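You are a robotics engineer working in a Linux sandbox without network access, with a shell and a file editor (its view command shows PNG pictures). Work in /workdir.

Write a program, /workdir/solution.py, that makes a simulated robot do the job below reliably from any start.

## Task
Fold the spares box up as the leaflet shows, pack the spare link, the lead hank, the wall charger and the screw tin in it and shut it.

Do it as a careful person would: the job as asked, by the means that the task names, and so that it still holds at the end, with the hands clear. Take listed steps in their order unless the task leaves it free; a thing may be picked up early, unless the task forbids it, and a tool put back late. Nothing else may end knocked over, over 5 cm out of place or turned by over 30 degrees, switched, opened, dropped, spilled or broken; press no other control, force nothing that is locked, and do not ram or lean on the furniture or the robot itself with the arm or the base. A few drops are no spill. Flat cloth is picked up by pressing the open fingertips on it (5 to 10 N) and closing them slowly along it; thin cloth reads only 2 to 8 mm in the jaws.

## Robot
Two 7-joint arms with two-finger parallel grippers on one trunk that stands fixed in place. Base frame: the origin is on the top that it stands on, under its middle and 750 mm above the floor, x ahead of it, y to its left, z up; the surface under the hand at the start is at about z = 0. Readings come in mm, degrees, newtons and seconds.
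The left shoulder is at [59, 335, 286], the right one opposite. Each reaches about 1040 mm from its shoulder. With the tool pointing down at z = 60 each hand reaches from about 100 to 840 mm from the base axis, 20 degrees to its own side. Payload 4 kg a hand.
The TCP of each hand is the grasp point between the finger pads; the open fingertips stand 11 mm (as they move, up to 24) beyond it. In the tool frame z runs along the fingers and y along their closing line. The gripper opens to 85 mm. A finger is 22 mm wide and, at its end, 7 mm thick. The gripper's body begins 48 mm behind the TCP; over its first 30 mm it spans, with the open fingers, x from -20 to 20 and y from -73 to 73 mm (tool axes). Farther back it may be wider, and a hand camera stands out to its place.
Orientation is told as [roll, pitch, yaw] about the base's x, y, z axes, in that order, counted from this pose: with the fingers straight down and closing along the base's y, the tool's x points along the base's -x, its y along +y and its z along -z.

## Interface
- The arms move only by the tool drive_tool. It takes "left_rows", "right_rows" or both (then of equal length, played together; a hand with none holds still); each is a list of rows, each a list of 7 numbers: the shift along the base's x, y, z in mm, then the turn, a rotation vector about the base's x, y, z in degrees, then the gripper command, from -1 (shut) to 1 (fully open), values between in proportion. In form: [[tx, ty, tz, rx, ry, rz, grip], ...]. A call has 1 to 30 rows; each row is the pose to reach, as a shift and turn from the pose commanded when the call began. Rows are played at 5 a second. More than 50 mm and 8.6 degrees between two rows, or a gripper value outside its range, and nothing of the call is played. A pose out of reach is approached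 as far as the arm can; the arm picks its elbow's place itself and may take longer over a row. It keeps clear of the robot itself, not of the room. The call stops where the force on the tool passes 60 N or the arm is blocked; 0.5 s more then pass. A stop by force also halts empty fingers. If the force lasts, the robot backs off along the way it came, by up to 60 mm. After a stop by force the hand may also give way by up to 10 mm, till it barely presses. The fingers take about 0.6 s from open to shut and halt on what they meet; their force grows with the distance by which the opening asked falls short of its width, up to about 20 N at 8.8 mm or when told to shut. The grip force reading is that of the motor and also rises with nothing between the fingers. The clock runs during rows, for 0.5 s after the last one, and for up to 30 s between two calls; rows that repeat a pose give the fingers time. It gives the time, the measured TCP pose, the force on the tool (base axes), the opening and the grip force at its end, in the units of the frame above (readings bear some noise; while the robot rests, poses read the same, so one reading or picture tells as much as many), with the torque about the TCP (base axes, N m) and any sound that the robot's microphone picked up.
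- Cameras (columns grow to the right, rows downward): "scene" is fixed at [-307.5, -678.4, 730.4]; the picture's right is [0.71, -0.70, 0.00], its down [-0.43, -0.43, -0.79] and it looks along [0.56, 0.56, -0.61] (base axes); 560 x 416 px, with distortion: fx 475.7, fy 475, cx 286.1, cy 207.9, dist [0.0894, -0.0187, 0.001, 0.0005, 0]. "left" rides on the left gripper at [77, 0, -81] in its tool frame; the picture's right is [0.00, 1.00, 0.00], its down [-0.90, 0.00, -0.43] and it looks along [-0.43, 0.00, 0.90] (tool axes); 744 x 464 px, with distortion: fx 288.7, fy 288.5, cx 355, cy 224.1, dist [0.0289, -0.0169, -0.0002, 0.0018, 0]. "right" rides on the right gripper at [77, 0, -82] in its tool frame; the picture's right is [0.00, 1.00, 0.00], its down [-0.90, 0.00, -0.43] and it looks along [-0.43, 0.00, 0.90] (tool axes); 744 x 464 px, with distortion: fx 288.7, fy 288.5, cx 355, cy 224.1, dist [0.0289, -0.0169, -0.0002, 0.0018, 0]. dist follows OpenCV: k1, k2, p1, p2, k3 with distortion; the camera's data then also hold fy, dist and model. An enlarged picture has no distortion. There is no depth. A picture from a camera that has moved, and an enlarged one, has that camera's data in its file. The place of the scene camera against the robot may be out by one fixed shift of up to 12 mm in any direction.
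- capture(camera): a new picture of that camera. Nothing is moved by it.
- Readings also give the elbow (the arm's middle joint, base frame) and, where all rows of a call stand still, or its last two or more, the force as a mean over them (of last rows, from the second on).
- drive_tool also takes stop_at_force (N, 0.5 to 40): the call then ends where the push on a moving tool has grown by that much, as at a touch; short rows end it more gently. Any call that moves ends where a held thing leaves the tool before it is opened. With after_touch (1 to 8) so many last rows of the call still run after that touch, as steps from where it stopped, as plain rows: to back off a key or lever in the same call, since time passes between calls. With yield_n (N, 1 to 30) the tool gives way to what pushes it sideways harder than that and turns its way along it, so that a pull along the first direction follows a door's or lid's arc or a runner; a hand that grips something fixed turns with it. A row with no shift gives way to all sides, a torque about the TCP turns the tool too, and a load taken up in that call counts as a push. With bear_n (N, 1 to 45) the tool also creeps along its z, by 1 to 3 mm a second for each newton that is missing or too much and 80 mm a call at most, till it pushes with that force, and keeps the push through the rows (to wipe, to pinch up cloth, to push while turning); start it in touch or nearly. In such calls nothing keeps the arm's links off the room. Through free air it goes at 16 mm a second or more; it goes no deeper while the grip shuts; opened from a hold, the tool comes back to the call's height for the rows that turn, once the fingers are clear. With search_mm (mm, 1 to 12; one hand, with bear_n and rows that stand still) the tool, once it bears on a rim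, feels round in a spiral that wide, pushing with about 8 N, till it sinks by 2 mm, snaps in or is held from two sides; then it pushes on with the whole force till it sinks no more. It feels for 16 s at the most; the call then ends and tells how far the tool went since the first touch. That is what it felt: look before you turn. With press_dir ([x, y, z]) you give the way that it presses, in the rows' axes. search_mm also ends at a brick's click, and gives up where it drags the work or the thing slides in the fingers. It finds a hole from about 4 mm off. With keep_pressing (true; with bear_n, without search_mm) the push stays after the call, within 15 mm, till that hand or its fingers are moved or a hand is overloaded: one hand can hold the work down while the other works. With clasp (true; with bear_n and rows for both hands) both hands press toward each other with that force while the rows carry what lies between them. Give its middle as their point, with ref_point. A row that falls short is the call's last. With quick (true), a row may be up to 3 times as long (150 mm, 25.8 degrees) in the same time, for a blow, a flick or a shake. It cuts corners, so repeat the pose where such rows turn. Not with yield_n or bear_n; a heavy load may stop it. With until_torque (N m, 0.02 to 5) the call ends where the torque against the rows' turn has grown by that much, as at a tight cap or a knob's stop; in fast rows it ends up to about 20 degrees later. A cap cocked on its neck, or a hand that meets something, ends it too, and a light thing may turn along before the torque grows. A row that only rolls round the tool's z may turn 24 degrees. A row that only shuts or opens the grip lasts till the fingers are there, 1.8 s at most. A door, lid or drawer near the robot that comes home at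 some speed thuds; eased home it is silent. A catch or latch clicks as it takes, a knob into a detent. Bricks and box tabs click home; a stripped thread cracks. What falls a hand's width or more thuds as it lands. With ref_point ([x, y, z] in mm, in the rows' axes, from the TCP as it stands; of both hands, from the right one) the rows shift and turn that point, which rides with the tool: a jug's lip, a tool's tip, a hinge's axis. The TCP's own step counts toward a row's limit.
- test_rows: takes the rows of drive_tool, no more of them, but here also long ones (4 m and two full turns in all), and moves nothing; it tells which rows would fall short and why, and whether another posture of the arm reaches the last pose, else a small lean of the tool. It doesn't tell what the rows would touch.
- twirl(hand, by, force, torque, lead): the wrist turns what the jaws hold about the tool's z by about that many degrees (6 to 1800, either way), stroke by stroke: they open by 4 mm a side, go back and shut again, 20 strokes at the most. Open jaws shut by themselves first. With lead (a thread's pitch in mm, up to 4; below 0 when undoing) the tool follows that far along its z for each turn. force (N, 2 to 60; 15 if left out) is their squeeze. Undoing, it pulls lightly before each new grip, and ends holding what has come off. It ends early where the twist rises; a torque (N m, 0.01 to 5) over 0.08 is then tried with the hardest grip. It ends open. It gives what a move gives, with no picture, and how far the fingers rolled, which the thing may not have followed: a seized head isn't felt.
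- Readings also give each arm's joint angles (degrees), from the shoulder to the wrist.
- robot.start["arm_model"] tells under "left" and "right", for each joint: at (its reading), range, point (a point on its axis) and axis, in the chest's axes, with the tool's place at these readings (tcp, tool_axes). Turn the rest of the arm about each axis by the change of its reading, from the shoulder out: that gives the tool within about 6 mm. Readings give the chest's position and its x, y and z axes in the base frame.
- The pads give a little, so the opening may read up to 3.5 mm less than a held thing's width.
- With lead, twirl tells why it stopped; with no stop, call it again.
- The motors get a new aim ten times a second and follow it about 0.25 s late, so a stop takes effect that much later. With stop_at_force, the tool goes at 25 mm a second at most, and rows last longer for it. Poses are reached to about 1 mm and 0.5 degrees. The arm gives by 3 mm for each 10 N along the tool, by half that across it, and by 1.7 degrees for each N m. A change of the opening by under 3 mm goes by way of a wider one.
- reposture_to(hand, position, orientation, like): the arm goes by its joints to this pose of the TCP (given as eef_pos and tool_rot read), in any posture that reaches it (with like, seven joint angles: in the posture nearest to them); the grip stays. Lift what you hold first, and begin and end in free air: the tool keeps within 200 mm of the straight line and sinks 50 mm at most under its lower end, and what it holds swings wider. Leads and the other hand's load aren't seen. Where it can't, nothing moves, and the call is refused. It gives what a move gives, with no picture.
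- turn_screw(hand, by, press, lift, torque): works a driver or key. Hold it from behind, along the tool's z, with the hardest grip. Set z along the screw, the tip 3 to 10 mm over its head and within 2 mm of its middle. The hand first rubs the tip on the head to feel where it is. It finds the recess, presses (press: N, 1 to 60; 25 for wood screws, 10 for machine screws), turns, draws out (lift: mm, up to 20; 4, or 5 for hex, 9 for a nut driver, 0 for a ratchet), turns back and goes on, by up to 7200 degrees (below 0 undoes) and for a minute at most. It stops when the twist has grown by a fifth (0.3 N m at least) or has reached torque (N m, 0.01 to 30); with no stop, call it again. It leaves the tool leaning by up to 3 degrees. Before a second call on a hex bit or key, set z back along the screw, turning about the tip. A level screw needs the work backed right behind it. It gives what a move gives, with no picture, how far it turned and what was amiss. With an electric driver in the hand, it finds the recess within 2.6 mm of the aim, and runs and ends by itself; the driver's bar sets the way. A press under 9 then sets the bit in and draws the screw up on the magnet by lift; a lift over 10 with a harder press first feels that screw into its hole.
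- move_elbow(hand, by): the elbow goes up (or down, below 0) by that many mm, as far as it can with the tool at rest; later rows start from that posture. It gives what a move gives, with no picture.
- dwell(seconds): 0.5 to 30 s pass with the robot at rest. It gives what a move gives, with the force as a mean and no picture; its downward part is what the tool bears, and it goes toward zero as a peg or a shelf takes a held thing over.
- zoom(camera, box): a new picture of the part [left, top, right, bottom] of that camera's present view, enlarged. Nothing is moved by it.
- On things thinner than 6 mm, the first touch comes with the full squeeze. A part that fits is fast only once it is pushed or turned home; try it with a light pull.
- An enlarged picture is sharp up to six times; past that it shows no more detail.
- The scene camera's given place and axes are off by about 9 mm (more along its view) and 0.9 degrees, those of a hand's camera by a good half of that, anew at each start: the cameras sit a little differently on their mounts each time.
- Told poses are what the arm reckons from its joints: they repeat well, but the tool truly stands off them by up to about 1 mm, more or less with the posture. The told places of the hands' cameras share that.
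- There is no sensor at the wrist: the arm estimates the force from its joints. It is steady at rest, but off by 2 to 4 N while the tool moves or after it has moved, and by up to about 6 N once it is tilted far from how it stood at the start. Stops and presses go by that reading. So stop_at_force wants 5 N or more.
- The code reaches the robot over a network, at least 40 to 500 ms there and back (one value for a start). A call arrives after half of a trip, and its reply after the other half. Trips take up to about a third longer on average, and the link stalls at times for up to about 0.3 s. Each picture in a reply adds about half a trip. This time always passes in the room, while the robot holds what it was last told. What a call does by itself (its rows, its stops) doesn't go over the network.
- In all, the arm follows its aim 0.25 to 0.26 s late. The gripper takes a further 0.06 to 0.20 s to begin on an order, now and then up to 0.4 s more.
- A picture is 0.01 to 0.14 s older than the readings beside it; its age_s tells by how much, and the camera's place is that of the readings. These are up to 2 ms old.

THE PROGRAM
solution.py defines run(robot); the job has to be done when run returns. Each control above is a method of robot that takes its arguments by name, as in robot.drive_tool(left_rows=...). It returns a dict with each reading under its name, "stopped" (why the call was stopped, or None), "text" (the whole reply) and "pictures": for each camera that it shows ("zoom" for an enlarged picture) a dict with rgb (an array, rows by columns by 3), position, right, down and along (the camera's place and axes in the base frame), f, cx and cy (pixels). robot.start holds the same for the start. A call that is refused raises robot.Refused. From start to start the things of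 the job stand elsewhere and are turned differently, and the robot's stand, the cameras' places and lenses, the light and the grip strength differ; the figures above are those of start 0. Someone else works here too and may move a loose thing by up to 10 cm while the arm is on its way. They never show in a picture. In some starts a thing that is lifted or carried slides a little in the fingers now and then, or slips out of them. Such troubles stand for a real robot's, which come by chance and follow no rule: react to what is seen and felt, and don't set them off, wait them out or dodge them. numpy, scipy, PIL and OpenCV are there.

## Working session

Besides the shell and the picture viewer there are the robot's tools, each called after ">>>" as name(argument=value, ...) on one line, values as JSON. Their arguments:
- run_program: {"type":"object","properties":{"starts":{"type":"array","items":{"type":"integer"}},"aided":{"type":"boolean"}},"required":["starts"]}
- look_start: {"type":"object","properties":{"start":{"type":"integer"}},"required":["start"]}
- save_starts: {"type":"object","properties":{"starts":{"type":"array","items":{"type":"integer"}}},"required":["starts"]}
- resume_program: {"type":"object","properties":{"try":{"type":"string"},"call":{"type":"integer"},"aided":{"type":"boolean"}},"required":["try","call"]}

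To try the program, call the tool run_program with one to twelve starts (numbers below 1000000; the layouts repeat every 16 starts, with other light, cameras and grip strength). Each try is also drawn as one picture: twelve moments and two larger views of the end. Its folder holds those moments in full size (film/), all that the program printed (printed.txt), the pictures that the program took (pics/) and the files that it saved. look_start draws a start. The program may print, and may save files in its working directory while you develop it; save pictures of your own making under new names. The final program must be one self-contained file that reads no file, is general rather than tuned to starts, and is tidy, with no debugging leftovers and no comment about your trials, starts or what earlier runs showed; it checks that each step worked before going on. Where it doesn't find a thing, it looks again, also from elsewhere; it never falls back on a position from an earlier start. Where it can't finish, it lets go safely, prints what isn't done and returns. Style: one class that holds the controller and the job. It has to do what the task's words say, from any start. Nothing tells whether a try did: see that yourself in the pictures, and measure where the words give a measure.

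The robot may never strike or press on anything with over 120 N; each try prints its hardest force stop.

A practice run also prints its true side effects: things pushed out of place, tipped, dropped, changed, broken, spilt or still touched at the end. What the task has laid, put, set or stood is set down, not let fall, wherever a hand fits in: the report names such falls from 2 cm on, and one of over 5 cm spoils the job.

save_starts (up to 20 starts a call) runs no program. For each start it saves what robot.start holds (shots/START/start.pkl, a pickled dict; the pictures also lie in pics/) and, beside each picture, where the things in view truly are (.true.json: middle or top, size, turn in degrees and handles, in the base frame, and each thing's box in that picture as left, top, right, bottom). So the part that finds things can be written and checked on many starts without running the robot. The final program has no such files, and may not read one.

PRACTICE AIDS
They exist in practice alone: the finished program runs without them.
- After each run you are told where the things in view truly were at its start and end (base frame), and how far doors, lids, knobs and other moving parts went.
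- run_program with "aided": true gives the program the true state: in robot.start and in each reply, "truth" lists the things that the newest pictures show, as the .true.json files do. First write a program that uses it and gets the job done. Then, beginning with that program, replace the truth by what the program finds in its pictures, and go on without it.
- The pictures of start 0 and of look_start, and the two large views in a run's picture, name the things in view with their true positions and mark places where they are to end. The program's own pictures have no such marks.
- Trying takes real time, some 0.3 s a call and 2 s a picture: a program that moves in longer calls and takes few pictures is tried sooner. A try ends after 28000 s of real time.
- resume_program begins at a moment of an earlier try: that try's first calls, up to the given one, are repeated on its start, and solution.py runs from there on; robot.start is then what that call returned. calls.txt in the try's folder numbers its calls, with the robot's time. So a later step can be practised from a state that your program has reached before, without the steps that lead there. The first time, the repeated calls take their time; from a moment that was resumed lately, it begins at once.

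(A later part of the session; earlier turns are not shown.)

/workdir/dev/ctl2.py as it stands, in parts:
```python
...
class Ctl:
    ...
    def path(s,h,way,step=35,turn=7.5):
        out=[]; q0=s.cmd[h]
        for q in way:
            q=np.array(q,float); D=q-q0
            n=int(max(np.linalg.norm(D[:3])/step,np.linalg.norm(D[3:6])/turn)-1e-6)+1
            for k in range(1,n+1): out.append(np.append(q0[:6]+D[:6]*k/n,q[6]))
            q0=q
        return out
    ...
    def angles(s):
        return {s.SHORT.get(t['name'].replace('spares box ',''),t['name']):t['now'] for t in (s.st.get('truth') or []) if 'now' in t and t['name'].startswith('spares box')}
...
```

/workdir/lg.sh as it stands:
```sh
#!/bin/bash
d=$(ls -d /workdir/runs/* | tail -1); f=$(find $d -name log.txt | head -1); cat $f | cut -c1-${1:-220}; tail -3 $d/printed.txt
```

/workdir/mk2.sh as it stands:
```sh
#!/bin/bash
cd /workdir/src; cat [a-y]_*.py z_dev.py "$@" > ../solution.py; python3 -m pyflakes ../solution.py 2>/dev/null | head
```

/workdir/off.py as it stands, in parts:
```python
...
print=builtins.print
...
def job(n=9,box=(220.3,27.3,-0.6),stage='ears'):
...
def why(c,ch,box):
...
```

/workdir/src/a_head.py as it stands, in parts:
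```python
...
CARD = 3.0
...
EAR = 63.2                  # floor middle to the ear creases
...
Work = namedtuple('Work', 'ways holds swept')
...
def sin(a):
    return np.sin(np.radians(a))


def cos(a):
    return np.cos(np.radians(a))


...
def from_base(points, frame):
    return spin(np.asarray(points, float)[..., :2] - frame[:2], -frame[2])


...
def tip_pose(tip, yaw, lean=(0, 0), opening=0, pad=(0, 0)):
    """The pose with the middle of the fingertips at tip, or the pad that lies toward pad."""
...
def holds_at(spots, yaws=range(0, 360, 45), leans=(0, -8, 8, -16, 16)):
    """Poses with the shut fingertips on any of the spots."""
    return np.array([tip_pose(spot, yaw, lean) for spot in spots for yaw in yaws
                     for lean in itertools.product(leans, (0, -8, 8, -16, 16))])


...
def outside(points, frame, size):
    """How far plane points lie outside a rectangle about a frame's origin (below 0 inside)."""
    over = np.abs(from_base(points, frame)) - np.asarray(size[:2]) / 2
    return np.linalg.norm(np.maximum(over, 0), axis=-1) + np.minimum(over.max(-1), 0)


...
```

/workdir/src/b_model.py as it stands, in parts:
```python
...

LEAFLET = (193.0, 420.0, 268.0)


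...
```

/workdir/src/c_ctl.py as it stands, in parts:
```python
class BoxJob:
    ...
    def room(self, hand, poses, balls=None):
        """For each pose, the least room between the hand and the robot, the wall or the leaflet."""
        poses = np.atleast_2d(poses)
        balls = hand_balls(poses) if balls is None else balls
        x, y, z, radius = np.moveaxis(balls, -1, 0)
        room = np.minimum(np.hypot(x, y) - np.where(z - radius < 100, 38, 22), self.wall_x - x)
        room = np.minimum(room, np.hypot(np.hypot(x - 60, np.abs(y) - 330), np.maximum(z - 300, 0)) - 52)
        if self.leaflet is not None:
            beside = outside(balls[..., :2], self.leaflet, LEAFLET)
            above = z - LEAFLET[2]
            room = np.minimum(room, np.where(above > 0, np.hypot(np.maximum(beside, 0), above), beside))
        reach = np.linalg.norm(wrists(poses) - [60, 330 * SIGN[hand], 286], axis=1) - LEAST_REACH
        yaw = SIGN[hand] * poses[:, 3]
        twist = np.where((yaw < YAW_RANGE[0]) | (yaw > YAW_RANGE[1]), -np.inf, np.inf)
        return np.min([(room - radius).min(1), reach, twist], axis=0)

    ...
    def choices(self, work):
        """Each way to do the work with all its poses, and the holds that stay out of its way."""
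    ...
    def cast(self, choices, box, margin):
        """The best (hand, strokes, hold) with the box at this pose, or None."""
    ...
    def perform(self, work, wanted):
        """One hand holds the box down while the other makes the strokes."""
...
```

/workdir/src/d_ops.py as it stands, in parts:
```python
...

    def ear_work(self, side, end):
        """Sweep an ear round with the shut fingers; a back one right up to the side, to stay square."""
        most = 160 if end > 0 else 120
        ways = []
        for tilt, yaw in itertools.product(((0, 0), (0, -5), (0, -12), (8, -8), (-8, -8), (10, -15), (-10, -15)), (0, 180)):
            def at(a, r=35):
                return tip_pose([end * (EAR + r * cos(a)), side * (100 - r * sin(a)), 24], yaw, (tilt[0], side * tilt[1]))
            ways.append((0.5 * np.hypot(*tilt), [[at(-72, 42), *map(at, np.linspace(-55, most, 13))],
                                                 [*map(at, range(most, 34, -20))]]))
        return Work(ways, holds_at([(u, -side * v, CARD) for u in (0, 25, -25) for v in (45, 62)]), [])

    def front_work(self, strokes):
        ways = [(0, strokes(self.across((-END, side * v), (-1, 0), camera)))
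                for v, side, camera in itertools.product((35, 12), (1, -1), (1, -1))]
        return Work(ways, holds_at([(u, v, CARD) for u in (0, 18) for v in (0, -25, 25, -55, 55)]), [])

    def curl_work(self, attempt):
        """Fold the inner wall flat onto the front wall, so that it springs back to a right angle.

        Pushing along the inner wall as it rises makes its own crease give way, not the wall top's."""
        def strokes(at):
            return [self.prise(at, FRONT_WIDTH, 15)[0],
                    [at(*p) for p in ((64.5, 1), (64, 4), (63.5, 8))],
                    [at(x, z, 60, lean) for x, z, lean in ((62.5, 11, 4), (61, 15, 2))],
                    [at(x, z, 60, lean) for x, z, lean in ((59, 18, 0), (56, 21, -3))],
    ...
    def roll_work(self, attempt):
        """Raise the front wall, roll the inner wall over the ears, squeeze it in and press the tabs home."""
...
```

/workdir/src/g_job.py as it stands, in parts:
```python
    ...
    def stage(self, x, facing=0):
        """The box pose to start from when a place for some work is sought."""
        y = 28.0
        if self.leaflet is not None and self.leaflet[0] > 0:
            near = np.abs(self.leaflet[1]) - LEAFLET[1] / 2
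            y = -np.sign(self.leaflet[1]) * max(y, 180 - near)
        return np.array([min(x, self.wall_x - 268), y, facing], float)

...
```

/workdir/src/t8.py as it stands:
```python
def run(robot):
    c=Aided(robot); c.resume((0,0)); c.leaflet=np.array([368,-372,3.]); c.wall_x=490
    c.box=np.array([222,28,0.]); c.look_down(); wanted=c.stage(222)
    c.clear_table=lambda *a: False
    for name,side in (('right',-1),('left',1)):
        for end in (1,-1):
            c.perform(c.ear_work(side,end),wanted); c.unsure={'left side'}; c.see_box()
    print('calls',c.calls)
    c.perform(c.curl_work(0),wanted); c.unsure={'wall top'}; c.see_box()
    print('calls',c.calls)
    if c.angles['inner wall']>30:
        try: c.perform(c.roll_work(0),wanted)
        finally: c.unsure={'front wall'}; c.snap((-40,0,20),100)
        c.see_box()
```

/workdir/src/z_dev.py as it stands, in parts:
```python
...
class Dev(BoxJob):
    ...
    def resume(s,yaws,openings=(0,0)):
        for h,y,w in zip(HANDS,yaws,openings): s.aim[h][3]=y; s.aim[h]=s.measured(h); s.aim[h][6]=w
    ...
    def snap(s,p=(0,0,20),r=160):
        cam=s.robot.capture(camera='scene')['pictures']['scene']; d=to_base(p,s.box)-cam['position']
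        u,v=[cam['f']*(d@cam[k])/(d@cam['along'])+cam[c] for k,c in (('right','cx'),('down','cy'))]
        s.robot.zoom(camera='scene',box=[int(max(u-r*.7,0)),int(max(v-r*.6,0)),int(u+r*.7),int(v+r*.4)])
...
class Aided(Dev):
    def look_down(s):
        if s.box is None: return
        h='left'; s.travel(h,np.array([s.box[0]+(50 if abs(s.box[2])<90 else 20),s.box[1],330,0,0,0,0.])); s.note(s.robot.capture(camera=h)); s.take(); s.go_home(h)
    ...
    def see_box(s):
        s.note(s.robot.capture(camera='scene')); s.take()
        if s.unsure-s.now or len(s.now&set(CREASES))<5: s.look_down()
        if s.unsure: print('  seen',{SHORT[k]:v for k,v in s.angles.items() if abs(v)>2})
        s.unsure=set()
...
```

>>> resume_program(try="054_start9", call=58, aided=true)

```text
start 9: the program crashed; ended at 145 s after 8 calls; force stops 1, the hardest at 60 N; side effects: spares right side is still touched; picture: runs/055_start9/film.png
truly, at the start (base frame, mm): spares box middle [200.0, -16.0, 2.0], turned -96.0 degrees; spare link middle [132.0, 222.0, 8.0], turned 3.0 degrees; spares box inside top [201.0, -16.0, 3.0], turned -96.0 degrees; lead hank middle [270.0, 171.0, 11.0], turned -3.0 degrees; wall charger middle [55.0, -198.0, 11.0], turned -120.0 degrees; screw tin middle [130.0, -263.0, 9.0], turned -68.0 degrees; box leaflet middle [368.0, -372.0, 133.0], turned -87.0 degrees; spares box right lid wing middle [357.0, -139.0, 2.0], turned to 0.0 degrees (shut 90.0, open 0.0); spares box left lid wing middle [379.0, 72.0, 2.0], turned to 0.0 degrees (shut 90.0, open 0.0); spares box left back ear middle [296.0, 90.0, 2.0], turned to 0.0 degrees (shut 90.0, open 0.0); spares box right back ear middle [272.0, -140.0, 2.0], turned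 to 0.0 degrees (shut 90.0, open 0.0); spares box lid flap middle [441.0, -41.0, 2.0], turned to 0.0 degrees (shut 90.0, open 0.0); spares box lid middle [365.0, -33.0, 2.0], turned to -0.0 degrees (shut 90.0, open 0.0); spares box back wall middle [285.0, -25.0, 2.0], turned to -0.0 degrees (shut 90.0, open 0.0); spares box left side middle [212.0, 99.0, 2.0], turned to 0.0 degrees (shut 90.0, open 0.0); spares box right side middle [188.0, -131.0, 2.0], turned to 0.0 degrees (shut 90.0, open 0.0)
truly, at the end (base frame, mm): spares box middle [208.0, 52.0, 2.0], turned -93.0 degrees; spare link middle [132.0, 222.0, 8.0], turned 3.0 degrees; spares box inside top [209.0, 52.0, 3.0], turned -93.0 degrees; lead hank middle [266.0, 177.0, 11.0], turned 6.0 degrees; wall charger middle [55.0, -198.0, 11.0], turned -120.0 degrees; screw tin middle [130.0, -263.0, 9.0], turned -68.0 degrees; spares box right back ear middle [288.0, -44.0, 20.0], turned to 4.8 degrees (shut 90.0, open 0.0); spares box left side middle [213.0, 148.0, 21.0], turned to 89.7 degrees (shut 90.0, open 0.0); spares box right side middle [203.0, -42.0, 21.0], turned to 99.1 degrees (shut 90.0, open 0.0); spares box front wall middle [122.0, 56.0, 2.0], turned to 1.1 degrees (shut 90.0, open 0.0); spares box wall top middle [100.0, 57.0, 2.0], turned to 0.0 degrees (shut 90.0, open 0.0); spares box left front ear middle [133.0, 168.0, 20.0], turned to -43.2 degrees (shut 90.0, open 0.0); spares box right lid wing middle [371.0, -63.0, 2.0], turned to 0.3 degrees (shut 90.0, open 0.0); spares box back wall middle [293.0, 47.0, 2.0], turned to -0.5 degrees (shut 90.0, open 0.0); spares box inner wall middle [78.0, 58.0, 3.0], turned to 0.0 degrees (shut 90.0, open 0.0); spares box left back ear middle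 [294.0, 157.0, 21.0], turned to -36.8 degrees (shut 90.0, open 0.0)
truly, parts that move: spares box right lid wing turns from 90 (shut) to 0 (open) degrees: 0 at the start, 0 to 0.3 on the way, 0.3 at the end; spares box left lid wing turns from 90 (shut) to 0 (open) degrees: 0 at the start, 0 to 0 on the way, 0 at the end; spares box left back ear turns from 90 (shut) to 0 (open) degrees: 0 at the start, -78.9 to 0.1 on the way, -36.8 at the end; spares box right back ear turns from 90 (shut) to 0 (open) degrees: 0 at the start, -78.9 to 27 on the way, 4.8 at the end; spares box lid flap turns from 90 (shut) to 0 (open) degrees: 0 at the start, 0 to 0 on the way, -0 at the end; spares box lid turns from 90 (shut) to 0 (open) degrees: -0 at the start, -0.2 to -0 on the way, -0.2 at the end; spares box back wall turns from 90 (shut) to 0 (open) degrees: -0 at the start, -10.3 to 0.5 on the way, -0.5 at the end; spares box left side turns from 90 (shut) to 0 (open) degrees: 0 at the start, 0 to 161.4 on the way, 89.7 at the end
Traceback (most recent call last):
  File "solution.py", line 968, in run
    c.perform(c.ear_work(side,end),wanted); c.unsure={'left side'}; c.see_box()
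    ~~~~~~~~~^^^^^^^^^^^^^^^^^^^^^^^^^^^^^
  File "solution.py", line 451, in perform
    self.go(hand, placed(hand, stroke, self.box))
    ~~~~~~~^^^^^^^^^^^^^^^^^^^^^^^^^^^^^^^^^^^^^^
  File "solution.py", line 904, in go
    try: return super().go(hand,poses,step,carrying,**o)
                ~~~~~~~~~~^^^^^^^^^^^^^^^^^^^^^^^^^^^^^^
  File "solution.py", line 298, in go
    raise Trouble(stopped)
<run_path>.Trouble: stopped in row 5 (left hand): the force on the tool passed its limit at 60 N (the readings are from after the stop); the commanded pose is now the measured one
```

```bash
cd /workdir; ./lg.sh 200
```

```text
 128 l p(49,-0,330) e(-1,-0,0) F(-0,-1,-1) w0 g32   >> SL=90 SR=86 eLB=-44 eLF=-43 eRB=-43 eRF=-42 box[222.1  28.4  -0.2]
  cast right start [  76.2 -134.9   47.6    0.     0.    12.     0. ] hold [-25.   48.4  26.9   0.    0.    8.    0. ] box [222.1  28.4  -0.2] cpu 1.2
 134 l p(-26,49,37) e(-1,0,0) F(-1,0,0) w0 g32   >> 
 136 l p(-26,47,26) e(-1,-1,13) F(-5,3,36) w0 g30   >> 
 139 r p(76,-135,46) e(-0,0,-1) F(2,1,-2) w0 g30   >> 
 143 r p(45,-92,53) e(15,-9,6) F(28,-18,14) w0 g30   >> BW=-10 SR=113 eRB=27 h1=3 box[208.2  35.4  -5.6]
 145 r p(58,-89,52) e(0,0,0) F(1,0,1) w0 g30 stopped in row 5 (left hand): the force on the tool passed its limit a  >> BW=-0 SR=99 eLB=-37 eRB=5 box[207.8  51.4  -3. ]
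  File "solution.py", line 298, in go
    raise Trouble(stopped)
<run_path>.Trouble: stopped in row 5 (left hand): the force on the tool passed its limit at 60 N (the readings are from after the stop); the commanded pose is now the measured one
```

```bash
cd /workdir; python3 - <<'E'
p='src/d_ops.py'; s=open(p).read()
a=s.index('    def ear_work'); b=s.index('    def front_work')
s=s[:a]+'''    def ear_work(self, side, end):
        """Sweep an ear round; a back one right up to the side, so that it stays square.

        The pad first pushes low down: a push higher up tips the side in and jams the ear."""
        most = 160 if end > 0 else 120
        start = self.angles[ear_name(side, end)] - 16
        keys = np.array([(-62, 25, 41, 10), (-30, 28, 22, 10), (0, 38, 1, 10), (30, 39, -15, 10), (60, 28, -27, 12), (90, 13, -32, 20)])
        ways = []
        for tilt, yaw in itertools.product(itertools.product((0, 8, -8), (3, -3)), (0, 180)):
            def at(along, out, z, opening):
                return tip_pose([end * (EAR + along), side * (99 + out), z], yaw, (tilt[0], side * tilt[1]), opening, (0, side))

            def pad(a):
                return at(*[np.interp(a, keys[:, 0], keys[:, k]) for k in (1, 2, 3)], 36)

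            def shut(a):
                return at(35 * cos(a), 1 - 35 * sin(a), 24, 0)

            ways.append((0.4 * abs(tilt[0]) - 0.5 * tilt[1], [
                [*map(pad, np.linspace(start, 90, 11)), *map(shut, (68, 68, *np.linspace(80, most, 6)))],
                [*map(shut, range(most, 34, -20))]]))
        return Work(ways, holds_at([(u, -side * v, CARD) for u in (0, 25, -25) for v in (45, 62)]), [])

'''+s[b:]
open(p,'w').write(s)
p='src/b_model.py'; s=open(p).read()
s=s.replace('''LEAFLET = (193.0, 420.0, 268.0)
''','''LEAFLET = (193.0, 420.0, 268.0)     # it stands like a tent: width, length of its ridge, height


def ear_name(side, end):
    return f"{'left' if side > 0 else 'right'} {'back' if end > 0 else 'front'} ear"


def from_leaflet(points, leaflet):
    """How far points lie from the standing leaflet."""
    width, length, height = LEAFLET
    across, along = np.moveaxis(np.abs(from_base(points, leaflet)), -1, 0)
    slope = ((across - width / 2) * height + points[..., 2] * width / 2) / np.hypot(height, width / 2)
    over = np.stack([np.maximum(slope, points[..., 2] - height), along - length / 2], -1)
    return np.linalg.norm(np.maximum(over, 0), axis=-1) + np.minimum(over.max(-1), 0)
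''')
open(p,'w').write(s)
p='src/c_ctl.py'; s=open(p).read()
s=s.replace('''            beside = outside(balls[..., :2], self.leaflet, LEAFLET)
            above = z - LEAFLET[2]
            room = np.minimum(room, np.where(above > 0, np.hypot(np.maximum(beside, 0), above), beside))
''','''            room = np.minimum(room, from_leaflet(balls, self.leaflet))
''')
open(p,'w').write(s)
E
./mk2.sh t8.py; python3 - <<'E'
import sys; sys.path.insert(0,'/workdir')
from off import *
c=job(9,(222,28,0),'flat'); c.angles.update({'left side':89,'right side':86,'left front ear':-43,'right front ear':-43,'left back ear':-43,'right back ear':-43})
for side in (-1,1):
    for end in (1,-1):
        t=time.time(); ch=c.choices(c.ear_work(side,end)); r=c.cast(ch,c.box,2); print(side,end,r and (r[0],r[1][0][0],r[2]),time.time()-t)
E
```

```text
-1 1 ('right', array([  88.5, -119. ,   32.1,  180. ,    0. ,    3. ,   36. ]), array([-25. ,  45. ,  27.1,   0. ,   0. ,   0. ,   0. ])) 1.413259744644165
-1 -1 ('right', array([ -88.5, -119. ,   32.1,  180. ,    0. ,    3. ,   36. ]), array([ 25. ,  62. ,  27.1, 225. ,   0. ,   0. ,   0. ])) 1.1268107891082764
1 1 ('left', array([ 88.5, 121.4,  34. ,   0. ,   0. ,   3. ,  36. ]), array([-25. , -45. ,  27.1,   0. ,   0. ,   0. ,   0. ])) 1.2543952465057373
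1 -1 None 1.125558853149414
```

```bash
cd /workdir; python3 - <<'E'
import sys; sys.path.insert(0,'/workdir')
from off import *
c=job(9,(222,28,0),'flat'); c.angles.update({'left side':89,'right side':86,'left front ear':-43,'right front ear':-43,'left back ear':-43,'right back ear':-43})
for side,end in ((1,-1),(-1,-1),(-1,1)):
    ch=c.choices(c.ear_work(side,end))
    print(side,end,[tuple(x[1][0][0][3:6]) for x in ch])
    why(c,ch,c.box)
E
```

```text
1 -1 [(np.float64(0.0), np.float64(0.0), np.float64(3.0)), (np.float64(180.0), np.float64(0.0), np.float64(3.0)), (np.float64(0.0), np.float64(0.0), np.float64(-3.0)), (np.float64(180.0), np.float64(0.0), np.float64(-3.0)), (np.float64(0.0), np.float64(8.0), np.float64(3.0)), (np.float64(180.0), np.float64(8.0), np.float64(3.0)), (np.float64(0.0), np.float64(8.0), np.float64(-3.0)), (np.float64(180.0), np.float64(8.0), np.float64(-3.0)), (np.float64(0.0), np.float64(-8.0), np.float64(3.0)), (np.float64(180.0), np.float64(-8.0), np.float64(3.0)), (np.float64(0.0), np.float64(-8.0), np.float64(-3.0)), (np.float64(180.0), np.float64(-8.0), np.float64(-3.0))]
left [121.4   0. ] room -59 post 51 reach -59 | holder 61 (room 69 apart 58 own 118) [ 28.3 -48.3  26.7 180.    8.   -8.    0. ]
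right [121.4   0. ] room 51 post 51 reach 190 | holder -131 (room 99 apart 22 own -131) [ 28.3 -38.4  26.   45.    8.   16.    0. ]
left [121.4 180. ] room -59 post 66 reach -59 | holder 52 (room 60 apart 49 own 117) [ 31.6 -48.3  26.  180.   16.   -8.    0. ]
right [121.4 180. ] room 66 post 66 reach 190 | holder -132 (room 97 apart 8 own -132) [ 31.6 -38.4  25.3  45.   16.   16.    0. ]
left [119.   0.] room -29 post 38 reach -29 | holder 60 (room 60 apart 60 own 82) [ 31.6 -48.3  26.  180.   16.   -8.    0. ]
right [119.   0.] room 38 post 38 reach 156 | holder -96 (room 99 apart 11 own -96) [ 28.3 -38.4  26.   45.    8.   16.    0. ]
left [119. 180.] room -29 post 59 reach -29 | holder 43 (room 60 apart 40 own 82) [ 31.6 -48.3  26.  180.   16.   -8.    0. ]
right [119. 180.] room 59 post 59 reach 156 | holder -114 (room 97 apart 6 own -114) [ 31.6 -55.4  25.3  45.   16.   16.    0. ]
left [121.4   0. ] room -38 post 65 reach -38 | holder 60 (room 60 apart 60 own 117) [ 31.6 -48.3  26.  180.   16.   -8.    0. ]
right [121.4   0. ] room 65 post 65 reach 201 | holder -132 (room 90 apart 7 own -132) [  6.6 -38.4  25.3  90.   16.   16.    0. ]
left [121.4 180. ] room -38 post 87 reach -38 | holder 46 (room 46 apart 43 own 88) [ 31.7 -62.   26.2 135.   16.    0.    0. ]
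right [121.4 180. ] room 81 post 87 reach 201 | holder -177 (room 96 apart 12 own -177) [ 31.6 -41.7  26.   45.   16.    8.    0. ]
left [119.   0.] room -10 post 56 reach -10 | holder 53 (room 60 apart 50 own 83) [ 31.6 -48.3  26.  180.   16.   -8.    0. ]
right [119.   0.] room 56 post 56 reach 167 | holder -97 (room 97 apart 12 own -97) [ 31.6 -38.4  25.3  45.   16.   16.    0. ]
left [119. 180.] room -10 post 70 reach -10 | holder 35 (room 36 apart 32 own 129) [ 25.  -51.7  26.2 135.    0.  -16.    0. ]
right [119. 180.] room 70 post 70 reach 167 | holder -159 (room 83 apart 10 own -159) [ 31.6 -58.7  26.   45.   16.    8.    0. ]
left [121.4   0. ] room -73 post 33 reach -73 | holder 67 (room 69 apart 64 own 118) [ 28.3 -48.3  26.7 180.    8.   -8.    0. ]
right [121.4   0. ] room 33 post 33 reach 183 | holder -131 (room 70 apart 19 own -131) [ 25.  -38.3  26.2  45.    0.   16.    0. ]
left [121.4 180. ] room -73 post 56 reach -73 | holder 63 (room 84 apart 60 own 71) [ 31.7 -45.   26.2 180.   16.    0.    0. ]
right [121.4 180. ] room 56 post 56 reach 183 | holder -131 (room 99 apart 8 own -131) [ 28.3 -38.4  26.   45.    8.   16.    0. ]
left [119.   0.] room -40 post 20 reach -40 | holder 60 (room 60 apart 68 own 83) [ 31.6 -48.3  26.  180.   16.   -8.    0. ]
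right [119.   0.] room 20 post 20 reach 149 | holder -96 (room 70 apart 11 own -96) [ 25.  -38.3  26.2  45.    0.   16.    0. ]
left [119. 180.] room -40 post 31 reach -40 | holder 59 (room 60 apart 56 own 83) [ 31.6 -48.3  26.  180.   16.   -8.    0. ]
right [119. 180.] room 31 post 31 reach 149 | holder -97 (room 97 apart 8 own -97) [ 31.6 -38.4  25.3  45.   16.   16.    0. ]
-1 -1 [(np.float64(0.0), np.float64(0.0), np.float64(-3.0)), (np.float64(180.0), np.float64(0.0), np.float64(-3.0)), (np.float64(0.0), np.float64(0.0), np.float64(3.0)), (np.float64(180.0), np.float64(0.0), np.float64(3.0)), (np.float64(0.0), np.float64(8.0), np.float64(-3.0)), (np.float64(180.0), np.float64(8.0), np.float64(-3.0)), (np.float64(0.0), np.float64(8.0), np.float64(3.0)), (np.float64(180.0), np.float64(8.0), np.float64(3.0)), (np.float64(0.0), np.float64(-8.0), np.float64(-3.0)), (np.float64(180.0), np.float64(-8.0), np.float64(-3.0)), (np.float64(0.0), np.float64(-8.0), np.float64(3.0)), (np.float64(180.0), np.float64(-8.0), np.float64(3.0))]
left [-121.4    0. ] room 13 post 13 reach 136 | holder -131 (room 107 apart 22 own -131) [ 28.3  38.4  26.  135.    8.  -16.    0. ]
right [-121.4    0. ] room -9 post 13 reach -9 | holder 79 (room 93 apart 76 own 134) [ 31.6  65.3  26.  270.   16.    8.    0. ]
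left [-121.4  180. ] room 31 post 31 reach 136 | holder -132 (room 97 apart 10 own -132) [ 31.6  38.4  25.3 135.   16.  -16.    0. ]
right [-121.4  180. ] room -9 post 31 reach -9 | holder 68 (room 68 apart 76 own 179) [ 31.6  68.6  25.3 270.   16.   16.    0. ]
left [-119.    0.] room 5 post 5 reach 102 | holder -96 (room 107 apart 14 own -96) [ 28.3  38.4  26.  135.    8.  -16.    0. ]
right [-119.    0.] room 5 post 5 reach 23 | holder 71 (room 93 apart 68 own 99) [ 31.6  65.3  26.  270.   16.    8.    0. ]
left [-119.  180.] room 26 post 26 reach 102 | holder -114 (room 97 apart 9 own -114) [ 31.6  55.4  25.3 135.   16.  -16.    0. ]
right [-119.  180.] room 23 post 26 reach 23 | holder 68 (room 68 apart 65 own 144) [ 31.6  68.6  25.3 270.   16.   16.    0. ]
left [-121.4    0. ] room 26 post 26 reach 147 | holder -132 (room 101 apart 7 own -132) [  6.6  38.4  25.3 180.   16.  -16.    0. ]
right [-121.4    0. ] room 9 post 26 reach 9 | holder 70 (room 93 apart 67 own 134) [ 31.6  65.3  26.  270.   16.    8.    0. ]
left [-121.4  180. ] room 61 post 61 reach 147 | holder -177 (room 96 apart 12 own -177) [ 31.6  41.7  26.  135.   16.   -8.    0. ]
right [-121.4  180. ] room 9 post 61 reach 9 | holder 68 (room 68 apart 69 own 179) [ 31.6  68.6  25.3 270.   16.   16.    0. ]
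left [-119.    0.] room 19 post 19 reach 114 | holder -97 (room 97 apart 18 own -97) [ 31.6  38.4  25.3 135.   16.  -16.    0. ]
right [-119.    0.] room 19 post 19 reach 39 | holder 68 (room 68 apart 68 own 144) [ 31.6  68.6  25.3 270.   16.   16.    0. ]
left [-119.  180.] room 41 post 41 reach 114 | holder -159 (room 96 apart 10 own -159) [ 31.6  58.7  26.  135.   16.   -8.    0. ]
right [-119.  180.] room 39 post 41 reach 39 | holder 61 (room 68 apart 58 own 144) [ 31.6  68.6  25.3 270.   16.   16.    0. ]
left [-121.4    0. ] room -14 post -14 reach 128 | holder -131 (room 113 apart 19 own -131) [ 25.   38.3  26.2 135.    0.  -16.    0. ]
right [-121.4    0. ] room -19 post -14 reach -19 | holder 86 (room 93 apart 83 own 134) [ 31.6  65.3  26.  270.   16.    8.    0. ]
left [-121.4  180. ] room 17 post 17 reach 128 | holder -131 (room 109 apart 8 own -131) [ 28.3  38.4  26.  180.    8.  -16.    0. ]
right [-121.4  180. ] room -19 post 17 reach -19 | holder 78 (room 93 apart 75 own 134) [ 31.6  65.3  26.  270.   16.    8.    0. ]
left [-119.    0.] room -22 post -22 reach 94 | holder -96 (room 113 apart 11 own -96) [ 25.   38.3  26.2 135.    0.  -16.    0. ]
right [-119.    0.] room -22 post -22 reach 14 | holder 78 (room 93 apart 75 own 100) [ 31.6  65.3  26.  270.   16.    8.    0. ]
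left [-119.  180.] room 1 post 1 reach 94 | holder -97 (room 97 apart 13 own -97) [ 31.6  38.4  25.3 135.   16.  -16.    0. ]
right [-119.  180.] room 1 post 1 reach 14 | holder 68 (room 68 apart 76 own 144) [ 31.6  68.6  25.3 270.   16.   16.    0. ]
-1 1 [(np.float64(0.0), np.float64(0.0), np.float64(-3.0)), (np.float64(180.0), np.float64(0.0), np.float64(-3.0)), (np.float64(0.0), np.float64(0.0), np.float64(3.0)), (np.float64(180.0), np.float64(0.0), np.float64(3.0)), (np.float64(0.0), np.float64(8.0), np.float64(-3.0)), (np.float64(180.0), np.float64(8.0), np.float64(-3.0)), (np.float64(0.0), np.float64(8.0), np.float64(3.0)), (np.float64(180.0), np.float64(8.0), np.float64(3.0)), (np.float64(0.0), np.float64(-8.0), np.float64(-3.0)), (np.float64(180.0), np.float64(-8.0), np.float64(-3.0)), (np.float64(0.0), np.float64(-8.0), np.float64(3.0)), (np.float64(180.0), np.float64(-8.0), np.float64(3.0))]
left [-121.4    0. ] room -4 post 139 reach 196 | holder -132 (room 31 apart 7 own -132) [-31.6  38.4  25.3   0.  -16.  -16.    0. ]
right [-121.4    0. ] room -4 post 139 reach 77 | holder 38 (room 54 apart 35 own 134) [-18.4  65.3  26.  270.   16.    8.    0. ]
left [-121.4  180. ] room -4 post 178 reach 196 | holder -131 (room 48 apart 16 own -131) [-28.3  38.4  26.    0.   -8.  -16.    0. ]
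right [-121.4  180. ] room -4 post 178 reach 77 | holder 43 (room 48 apart 41 own 43) [ -6.6  58.7  26.    0.  -16.   -8.    0. ]
left [-119.    0.] room 6 post 135 reach 167 | holder -142 (room 32 apart 13 own -142) [-31.6  41.7  26.    0.  -16.   -8.    0. ]
right [-119.    0.] room 6 post 135 reach 105 | holder 31 (room 54 apart 28 own 99) [-18.4  65.3  26.  270.   16.    8.    0. ]
left [-119.  180.] room 6 post 175 reach 167 | holder -96 (room 48 apart 5 own -96) [-28.3  38.4  26.    0.   -8.  -16.    0. ]
right [-119.  180.] room 6 post 175 reach 105 | holder 33 (room 33 apart 32 own 54) [-25.   62.   27.1 270.    0.    0.    0. ]
left [-121.4    0. ] room -4 post 155 reach 222 | holder -132 (room 56 apart 8 own -132) [ -6.6  38.4  25.3   0.  -16.  -16.    0. ]
right [-121.4    0. ] room -4 post 155 reach 106 | holder 45 (room 54 apart 42 own 134) [-18.4  65.3  26.  270.   16.    8.    0. ]
left [-121.4  180. ] room -4 post 193 reach 222 | holder -131 (room 62 apart 12 own -131) [-25.   38.3  26.2   0.    0.  -16.    0. ]
right [-121.4  180. ] room -4 post 193 reach 106 | holder 47 (room 48 apart 44 own 71) [-25.   45.   27.1 270.    0.    0.    0. ]
left [-119.    0.] room 5 post 151 reach 193 | holder -97 (room 31 apart 12 own -97) [-31.6  38.4  25.3   0.  -16.  -16.    0. ]
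right [-119.    0.] room 5 post 151 reach 132 | holder 37 (room 47 apart 34 own 144) [  6.6  68.6  25.3 270.   16.   16.    0. ]
left [-119.  180.] room 5 post 190 reach 193 | holder -96 (room 72 apart 5 own -96) [ -3.3  38.4  26.    0.   -8.  -16.    0. ]
right [-119.  180.] room 5 post 190 reach 132 | holder 38 (room 54 apart 35 own 100) [-18.4  65.3  26.  270.   16.    8.    0. ]
left [-121.4    0. ] room -3 post 124 reach 172 | holder -177 (room 32 apart 11 own -177) [-31.6  41.7  26.    0.  -16.   -8.    0. ]
right [-121.4    0. ] room -3 post 124 reach 51 | holder 32 (room 54 apart 29 own 134) [-18.4  65.3  26.  270.   16.    8.    0. ]
left [-121.4  180. ] room -3 post 145 reach 172 | holder -132 (room 31 apart 20 own -132) [-31.6  38.4  25.3   0.  -16.  -16.    0. ]
right [-121.4  180. ] room -3 post 145 reach 51 | holder 37 (room 37 apart 48 own 43) [-31.6  58.7  26.    0.  -16.   -8.    0. ]
left [-119.    0.] room 7 post 120 reach 142 | holder -159 (room 37 apart 10 own -159) [-31.6  58.7  26.    0.  -16.   -8.    0. ]
right [-119.    0.] room 7 post 120 reach 81 | holder 25 (room 25 apart 34 own 144) [-18.4  68.6  25.3 270.   16.   16.    0. ]
left [-119.  180.] room 7 post 135 reach 142 | holder -97 (room 31 apart 8 own -97) [-31.6  38.4  25.3   0.  -16.  -16.    0. ]
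right [-119.  180.] room 7 post 135 reach 81 | holder 25 (room 25 apart 34 own 144) [-18.4  68.6  25.3 270.   16.   16.    0. ]
```

```bash
cd /workdir; python3 - <<'E'
p='src/d_ops.py'; s=open(p).read()
s=s.replace("(-62, 25, 41, 10), (-30, 28, 22, 10), (0, 38, 1, 10), (30, 39, -15, 10), (60, 28, -27, 12), (90, 13, -32, 20)","(-62, 25, 41, 8), (-30, 28, 22, 8), (0, 40, 1, 9), (30, 39, -15, 14), (60, 28, -27, 20), (90, 13, -32, 24)")
s=s.replace("itertools.product(itertools.product((0, 8, -8), (3, -3)), (0, 180))","itertools.product(((0, 3), (0, -3), (0, -8), (9, -6), (-9, -6), (14, -9), (-14, -9)), (0, 180))")
s=s.replace("The pad first pushes low down: a push higher up tips the side in and jams the ear.","The pad starts low and rises as it goes: else the side tips in and the ear digs into the card.")
open(p,'w').write(s)
E
cat > src/t8.py <<'E'
def fine(w,n=2):
    return Work([(c,[st[0][i:i+n] for i in range(0,len(st[0]),n)]+st[1:]) for c,st in w.ways],w.holds,w.swept)
def run(robot):
    c=Aided(robot); c.resume((0,0)); c.leaflet=np.array([368,-372,3.]); c.wall_x=490
    c.box=np.array([222,28,0.]); c.look_down(); wanted=c.stage(222)
    c.clear_table=lambda *a: False
    for name,side in (('right',-1),('left',1)):
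        for end in (1,-1):
            c.perform(fine(c.ear_work(side,end),3),wanted); c.unsure={'left side'}; c.see_box()
    print('calls',c.calls)
    c.perform(c.curl_work(0),wanted); c.unsure={'wall top'}; c.see_box()
    print('calls',c.calls)
    if c.angles['inner wall']>30:
        try: c.perform(c.roll_work(0),wanted)
        finally: c.unsure={'front wall'}; c.snap((-40,0,20),100)
        c.see_box()
E
./mk2.sh t8.py; python3 - <<'E'
import sys; sys.path.insert(0,'/workdir')
from off import *
c=job(9,(222,28,0),'flat'); c.angles.update({'left side':89,'right side':86,'left front ear':-43,'right front ear':-43,'left back ear':-43,'right back ear':-43})
for side in (-1,1):
    for end in (1,-1):
        t=time.time(); ch=c.choices(c.ear_work(side,end)); r=c.cast(ch,c.box,2); print(side,end,r and (r[0],r[1][0][0],r[2]),time.time()-t)
E
```

```text
-1 1 ('right', array([  88.5, -117.2,   28.3,  180. ,    0. ,    8. ,   36. ]), array([ 0. , 48.4, 26.9,  0. ,  0. ,  8. ,  0. ])) 1.5658290386199951
-1 -1 ('right', array([ -88.5, -119. ,   30.1,  180. ,    0. ,    3. ,   36. ]), array([ 25. ,  62. ,  27.1, 225. ,   0. ,   0. ,   0. ])) 1.3661177158355713
1 1 ('left', array([ 88.5, 121.4,  32. ,   0. ,   0. ,   3. ,  36. ]), array([-25. , -45. ,  27.1,   0. ,   0. ,   0. ,   0. ])) 1.466691493988037
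1 -1 ('left', array([-83.3, 116.9,  27.3,   0. ,  14. ,  -9. ,  36. ]), array([ 28.3, -65.3,  26.7,  90. ,   8. ,  -8. ,   0. ])) 1.2671372890472412
```

>>> resume_program(try="054_start9", call=58, aided=true)

```text
start 9: the program ran to its end; ended at 429 s after 129 calls; force stops 0; side effects: none; picture: runs/056_start9/film.png
truly, at the start (base frame, mm): spares box middle [200.0, -16.0, 2.0], turned -96.0 degrees; spare link middle [132.0, 222.0, 8.0], turned 3.0 degrees; spares box inside top [201.0, -16.0, 3.0], turned -96.0 degrees; lead hank middle [270.0, 171.0, 11.0], turned -3.0 degrees; wall charger middle [55.0, -198.0, 11.0], turned -120.0 degrees; screw tin middle [130.0, -263.0, 9.0], turned -68.0 degrees; box leaflet middle [368.0, -372.0, 133.0], turned -87.0 degrees; spares box right lid wing middle [357.0, -139.0, 2.0], turned to 0.0 degrees (shut 90.0, open 0.0); spares box left lid wing middle [379.0, 72.0, 2.0], turned to 0.0 degrees (shut 90.0, open 0.0); spares box left back ear middle [296.0, 90.0, 2.0], turned to 0.0 degrees (shut 90.0, open 0.0); spares box right back ear middle [272.0, -140.0, 2.0], turned to 0.0 degrees (shut 90.0, open 0.0); spares box lid flap middle [441.0, -41.0, 2.0], turned to 0.0 degrees (shut 90.0, open 0.0); spares box lid middle [365.0, -33.0, 2.0], turned to -0.0 degrees (shut 90.0, open 0.0); spares box back wall middle [285.0, -25.0, 2.0], turned to -0.0 degrees (shut 90.0, open 0.0); spares box left side middle [212.0, 99.0, 2.0], turned to 0.0 degrees (shut 90.0, open 0.0); spares box right side middle [188.0, -131.0, 2.0], turned to 0.0 degrees (shut 90.0, open 0.0)
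truly, at the end (base frame, mm): spares box middle [236.0, 31.0, 2.0], turned -92.0 degrees; spare link middle [132.0, 222.0, 8.0], turned 3.0 degrees; spares box inside top [238.0, 31.0, 3.0], turned -92.0 degrees; lead hank middle [280.0, 150.0, 11.0], turned -2.0 degrees; wall charger middle [55.0, -198.0, 11.0], turned -120.0 degrees; screw tin middle [130.0, -263.0, 9.0], turned -68.0 degrees; box leaflet middle [368.0, -372.0, 133.0], turned -87.0 degrees; spares box left side middle [240.0, 128.0, 21.0], turned to 86.8 degrees (shut 90.0, open 0.0); spares box left back ear middle [302.0, 104.0, 22.0], turned to 90.8 degrees (shut 90.0, open 0.0); spares box left lid wing middle [409.0, 131.0, 2.0], turned to 0.0 degrees (shut 90.0, open 0.0); spares box left front ear middle [172.0, 108.0, 22.0], turned to 81.4 degrees (shut 90.0, open 0.0); spares box right side middle [232.0, -67.0, 21.0], turned to 86.7 degrees (shut 90.0, open 0.0); spares box right back ear middle [296.0, -47.0, 22.0], turned to 89.7 degrees (shut 90.0, open 0.0); spares box right lid wing middle [401.0, -81.0, 2.0], turned to -0.0 degrees (shut 90.0, open 0.0); spares box back wall middle [322.0, 28.0, 2.0], turned to 0.1 degrees (shut 90.0, open 0.0); spares box inner wall middle [151.0, 34.0, 43.0], turned to 80.4 degrees (shut 90.0, open 0.0)
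truly, parts that move: spares box right lid wing turns from 90 (shut) to 0 (open) degrees: 0 at the start, 0 to 0 on the way, -0 at the end; spares box left lid wing turns from 90 (shut) to 0 (open) degrees: 0 at the start, 0 to 0 on the way, 0 at the end; spares box left back ear turns from 90 (shut) to 0 (open) degrees: 0 at the start, -43.5 to 172 on the way, 90.8 at the end; spares box right back ear turns from 90 (shut) to 0 (open) degrees: 0 at the start, -43.3 to 172 on the way, 89.7 at the end; spares box lid flap turns from 90 (shut) to 0 (open) degrees: 0 at the start, 0 to 0 on the way, -0 at the end; spares box lid turns from 90 (shut) to 0 (open) degrees: -0 at the start, -0.2 to -0 on the way, -0.2 at the end; spares box back wall turns from 90 (shut) to 0 (open) degrees: -0 at the start, -0 to 0.4 on the way, 0.1 at the end; spares box left side turns from 90 (shut) to 0 (open) degrees: 0 at the start, 0 to 92.6 on the way, 86.8 at the end
```

```bash
cd /workdir; ./lg.sh 200
```

```text
 128 l p(49,-0,330) e(-1,-0,0) F(-0,-1,-1) w0 g32   >> SL=90 SR=86 eLB=-44 eLF=-43 eRB=-43 eRF=-42 box[222.1  28.4  -0.2]
  cast right start [  88.5 -117.4   28.3    0.     0.     8.    36. ] hold [ 25.   65.4  26.9 270.    0.    8.    0. ] box [222.1  28.4  -0.2] cpu 1.7
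 142 l p(25,65,36) e(-0,-1,-0) F(0,0,1) w0 g32   >> 
 143 l p(25,65,27) e(-0,-1,14) F(-4,3,39) w0 g30   >> 
 146 r p(88,-118,28) e(-0,-0,-1) F(-0,-1,0) w36 g0   >> 
 148 r p(92,-100,28) e(0,0,-0) F(0,-1,1) w36 g0   >> eRB=-26
 149 r p(102,-71,31) e(-1,-0,-1) F(1,1,-1) w36 g0   >> SR=92 eRB=16
 150 r p(91,-51,40) e(-0,0,-0) F(0,-1,-1) w36 g0   >> eRB=59
 152 r p(76,-64,48) e(-0,1,-0) F(1,-0,1) w0 g30   >> SR=84 eRB=89
 155 r p(60,-61,48) e(0,0,1) F(1,-0,-0) w0 g32   >> eRB=112 box[219.6  27.8  -0.9]
 156 r p(35,-76,48) e(0,0,1) F(-0,-1,-0) w0 g32   >> SR=81 eRB=159
 157 r p(31,-83,48) e(0,2,1) F(2,3,-0) w0 g33   >> eRB=172
 159 r p(90,-74,48) e(-0,0,-0) F(0,1,-2) w0 g32   >> eRB=90
  seen {'SL': 89.7, 'eLF': -43.2, 'eLB': -43.5, 'SR': 81.6, 'eRF': -42.1, 'eRB': 89.9}
  cast right start [ -88.6 -118.5   30.1  180.     0.     3.    36. ] hold [-21.7  48.3  26.7 270.    8.    8.    0. ] box [219.6  27.7  -0.8] cpu 1.1
 183 l p(-22,48,36) e(-0,-1,-1) F(0,0,1) w0 g32   >> 
 184 l p(-22,48,27) e(-0,-1,14) F(-3,2,45) w0 g30   >> 
 191 r p(-89,-118,30) e(-0,0,0) F(0,-1,0) w36 g0   >> 
 193 r p(-92,-101,30) e(0,-0,-1) F(-0,-2,-0) w36 g0   >> eRF=-24
 194 r p(-103,-72,34) e(-0,-0,0) F(1,-2,-0) w36 g0   >> SR=91 eRF=14
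 195 r p(-91,-53,42) e(0,-0,-0) F(-1,-1,-0) w36 g0   >> eRF=59
 197 r p(-76,-66,48) e(-0,1,0) F(-0,-1,-1) w0 g32   >> SR=85 eRF=90
 200 r p(-64,-64,48) e(0,0,0) F(-0,-1,-2) w0 g32   >> eRF=103 box[223.4  27.2   0.2]
 201 r p(-49,-66,48) e(1,0,-0) F(-1,-1,1) w0 g32   >> eRF=130
 202 r p(-45,-69,48) e(1,-0,-0) F(-1,-1,0) w0 g32   >> eRF=139
 204 r p(-89,-77,49) e(1,-1,1) F(1,-1,-0) w0 g32   >> eRF=71
  seen {'SL': 89.7, 'eLF': -43.1, 'eLB': -43.5, 'SR': 83.8, 'eRF': 71.1, 'eRB': 89.8}
  cast left start [ 88.4 121.7  32.    0.    0.    3.   36. ] hold [ 25.  -62.   27.1   0.    0.    0.    0. ] box [223.4  27.1   0.1] cpu 1.5
 225 r p(25,-62,37) e(0,0,0) F(1,-0,0) w0 g32   >> 
 227 r p(26,-62,26) e(1,0,13) F(-4,-7,34) w0 g30   >> 
 230 l p(89,125,42) e(0,3,10) F(0,3,20) w38 g2   >> 
 231 l p(91,103,32) e(-1,-1,0) F(1,-1,4) w38 g0   >> eLB=-8
 233 l p(102,75,35) e(-0,-0,-1) F(0,0,1) w36 g0   >> eLB=14
 234 l p(91,55,44) e(0,0,-0) F(1,2,-2) w36 g0   >> eLB=58
 236 l p(76,68,48) e(-0,-1,-0) F(0,-1,0) w0 g32   >> SL=83 eLB=88
 237 l p(60,67,48) e(0,0,-0) F(2,-1,-1) w0 g32   >> eLB=118
 239 l p(35,80,48) e(0,-0,-0) F(2,-2,1) w0 g32   >> SL=82 eLB=165
 240 l p(32,85,48) e(2,-4,0) F(3,-7,1) w0 g32   >> eLB=172
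 242 l p(90,78,48) e(0,-0,-1) F(-1,-0,0) w0 g32   >> eLB=91
  seen {'SL': 81.6, 'eLF': -42.8, 'eLB': 91.0, 'SR': 83.8, 'eRF': 71.0, 'eRB': 89.8}
  cast left start [-83.3 116.8  27.3   0.   14.   -9.   36. ] hold [-21.7 -51.6  26.   90.    8.  -16.    0. ] box [223.4  28.4   0.3] cpu 1.3
 260 r p(-21,-51,35) e(1,0,-1) F(-1,-2,0) w0 g32   >> 
 261 r p(-21,-52,28) e(1,-0,16) F(-5,-6,44) w0 g30   >> 
 264 l p(-84,117,27) e(-1,0,-0) F(-1,-0,7) w36 g0   >> 
 266 l p(-86,99,25) e(0,-0,-2) F(0,-0,1) w37 g0   >> SL=84 eLF=-22
 267 l p(-98,71,30) e(-1,1,-0) F(0,3,1) w36 g0   >> SL=93 eLF=22
 268 l p(-86,51,39) e(-0,0,-1) F(-1,3,1) w36 g1   >> eLF=67
 270 l p(-71,64,46) e(-1,0,-1) F(-0,-2,0) w0 g32   >> SL=90 eLF=96
 271 l p(-59,61,47) e(-0,-1,-0) F(-3,-1,-0) w0 g32   >> eLF=117
 273 l p(-44,64,46) e(0,0,-1) F(-2,-2,-0) w0 g32   >> SL=87 eLF=142
 274 l p(-40,66,47) e(0,-0,-1) F(-1,-2,-0) w0 g32   >> eLF=148
 275 l p(-84,74,46) e(-0,-0,-1) F(0,-2,1) w0 g32   >> SL=83 eLF=78
  seen {'SL': 83.3, 'eLF': 77.4, 'eLB': 91.0, 'SR': 83.8, 'eRF': 71.0, 'eRB': 89.8}
calls 71
  cast left start [-124.    35.    30.4  270.    -4.8    0.    60. ] hold [24.6 -3.3 26.  90.  16.  -8.   0. ] box [223.6  27.9   0.5] cpu 2.3
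 302 r p(25,-3,36) e(1,0,-0) F(0,0,1) w0 g32   >> 
 304 r p(25,-4,27) e(0,-0,15) F(-3,-7,37) w0 g30   >> 
 314 l p(-124,35,29) e(0,0,-1) F(0,0,1) w60 g0   >> 
 318 l p(-115,37,20) e(-12,2,1) F(-22,2,8) w63 g13   >>  box[227.4  29.2  -0.2]
 319 l p(-113,39,28) e(-11,4,-1) F(-18,5,0) w63 g10   >> h2=5 h3=5 box[232.2  29.6  -1.2]
 320 l p(-111,39,35) e(-13,4,0) F(-23,5,5) w63 g13   >> h2=11 h3=12
 321 l p(-105,39,40) e(-14,4,1) F(-24,5,10) w64 g14   >> h2=14 h3=22
 322 l p(-96,39,44) e(-12,4,4) F(-19,4,17) w64 g14   >> h2=7 h3=48
 324 l p(-83,38,46) e(-8,3,8) F(-12,8,25) w64 g14   >> h2=2 h3=73
 325 l p(-118,35,28) e(0,-0,-1) F(1,0,-0) w60 g0   >> h2=-1 h3=26
 327 l p(-89,35,46) e(-1,0,-0) F(-4,1,0) w61 g2   >> h1=6 h2=8 h3=62
 328 l p(-74,35,44) e(-3,-0,0) F(-5,-1,4) w61 g3   >> h1=2 h2=11 h3=91
 329 l p(-60,34,34) e(-1,-1,2) F(-4,-1,7) w61 g2   >> eRF=74 h1=-0 h2=8 h3=138
 330 l p(-57,34,28) e(-2,-1,3) F(-4,-0,10) w61 g3   >> eRF=80 h3=155
 332 l p(-93,35,53) e(0,0,-0) F(0,-1,0) w60 g0   >> eRF=71 h2=1 h3=80
 352 r p(96,-320,330) e(1,-0,-0) F(0,-1,1) w0 g32   >>  box[230.6  29.4  -1.4]
  seen {'h3': 79.9, 'SL': 83.3, 'eLF': 77.4, 'eLB': 90.9, 'SR': 83.8, 'eRF': 71.0, 'eRB': 89.8}
calls 99
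  cast left start [-92.3  35.   41.4 270.   -4.8   0.   60. ] hold [ 24.6  -3.3  26.  180.   16.   -8.    0. ] box [230.6  29.4  -1.4] cpu 3.2
 368 r p(25,-3,36) e(1,-0,-0) F(-0,-1,1) w0 g32   >> 
 369 r p(25,-4,28) e(0,-0,16) F(-5,-10,40) w0 g30   >> 
 379 l p(-92,35,40) e(0,-0,-1) F(1,0,1) w60 g0   >> 
 382 l p(-80,36,20) e(-9,1,1) F(-17,-1,6) w63 g10   >> h3=84
 384 l p(-68,38,48) e(-7,3,-0) F(-11,3,2) w62 g6   >> SR=80 eRF=74 h1=38 box[235.   31.8  -2.4]
 386 l p(-42,35,66) e(-3,0,-2) F(-7,0,-5) w61 g4   >> eLF=92 eRF=92 h1=91 h3=80
 388 l p(-56,36,66) e(-2,1,-1) F(-4,1,-1) w34 g3   >> SL=81 eLF=110 eRF=103
 391 l p(-58,35,61) e(-1,-0,0) F(-1,-1,2) w34 g1   >> eLF=88 eRF=87 h1=82 h3=100 box[239.4  31.4  -2.8]
 392 l p(-55,36,57) e(1,1,0) F(0,1,5) w34 g1   >> h2=4 h3=111
 393 l p(-51,36,51) e(1,1,1) F(2,1,4) w34 g1   >> SL=83 SR=83 h1=88 h3=121
 395 l p(-49,36,46) e(6,1,1) F(10,3,2) w33 g10   >> h3=126
 397 l p(-54,35,40) e(4,0,1) F(8,2,6) w24 g4   >> SL=87 SR=87 eLF=90 eRF=90 h1=91 h2=13 h3=134
 398 l p(-55,35,38) e(6,0,2) F(12,4,10) w19 g12   >> h2=25 h3=131
 400 l p(-59,35,35) e(5,0,-0) F(10,2,3) w13 g25   >> h2=44 h3=127 box[237.6  31.6  -2.1]
 404 l p(-64,35,76) e(-0,-0,-0) F(1,-1,0) w0 g29   >> eLF=82 eRF=82 h1=35 h2=25 h3=87
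 406 l p(-64,36,75) e(-0,1,-1) F(0,1,-0) w0 g29   >> h1=32
 415 l p(89,261,330) e(0,0,-0) F(-0,-1,0) w0 g29   >> h1=39 h3=80
 423 r p(103,-319,330) e(-0,-0,-0) F(-0,-0,-0) w0 g32   >>  box[235.9  30.7  -2.4]
  seen {'h1': 38.8, 'h2': 23.1, 'h3': 80.4, 'SL': 86.8, 'eLF': 81.4, 'eLB': 90.8, 'SR': 86.7, 'eRF': 81.4, 'eRB': 89.7}
```

```bash
cd /workdir; grep -l click runs/*/log.txt runs/*/*/log.txt 2>/dev/null; for f in $(grep -l click $(find runs -name log.txt)); do echo $f; grep -B24 -A4 click $f | cut -c1-170 | head -60; done | head -150
```

```text
runs/036_start9/log.txt
runs/036_start9/log.txt
left_mean force: [-0.86, -0.6, 2.76]
left_wrist_torque: [-0.35, 0.06, -0.04]
left_gripper_width: 9.1
left_grip_force: 39.9
left_joint angles: [52.8, 32.2, -20.8, 136.0, 38.4, 17.1, -16.7] None
  154 pinch down | l p(-64,32,35) e(-1.2,-0.2,5.5) F(-4,1,22) w9 g40   >> 
time: 154.3
left_eef_pos: [161.0, 65.5, 34.6]
left_tool_rot: [0.4, 0.1, 88.9]
left_wrist_force: [-4.1, 1.0, 22.1]
left_wrist_torque: [0.54, 0.17, -0.04]
left_gripper_width: 9.1
left_grip_force: 39.7
left_joint angles: [52.7, 32.3, -20.8, 135.9, 38.4, 17.2, -16.6]
left_elbow: [200.0, 156.0, 642.9]
ri None
  156 open | l p(-64,32,33) e(-0.3,0.2,-1.0) F(-1,-0,-1) w16 g0   >> h2=77 h3=102
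  157 open | l p(-64,32,33) e(-0.3,0.1,-0.3) F(-1,-0,-1) w30 g0   >> 
  159 up | l p(-64,32,78) e(-0.3,-0.0,-0.7) F(-1,0,0) w0 g31   >> h2=79 h3=100
  160 top42 | l p(-64,32,66) e(-1.1,-0.1,-0.4) F(-2,0,1) w0 g31   >> 
time: 160.4
left_eef_pos: [161.1, 65.6, 65.7]
left_tool_rot: [0.3, 0.0, 89.0]
left_wrist_force: [-1. None
  162 top39 | l p(-64,32,65) e(-0.7,-0.1,1.8) F(-2,0,8) w0 g30   heard: click, click >> h2=81 h3=97
time: 161.6
left_eef_pos: [161.5, 65.6, 64.9]
left_tool_rot: [0.2, 0.1, 88.9]
left_wrist_force: [-2. None
```

```bash
cd /workdir; ls runs/056_start9/pics | tail -5; ls runs/056_start9/film | head -20
```

```text
221_zoom.png
222_scene.json
222_scene.png
224_left.json
224_left.png
00_125s.png
01_137s.png
02_167s.png
03_183s.png
04_215s.png
05_233s.png
06_261s.png
07_289s.png
08_346s.png
09_374s.png
10_423s.png
11_429s.png
```

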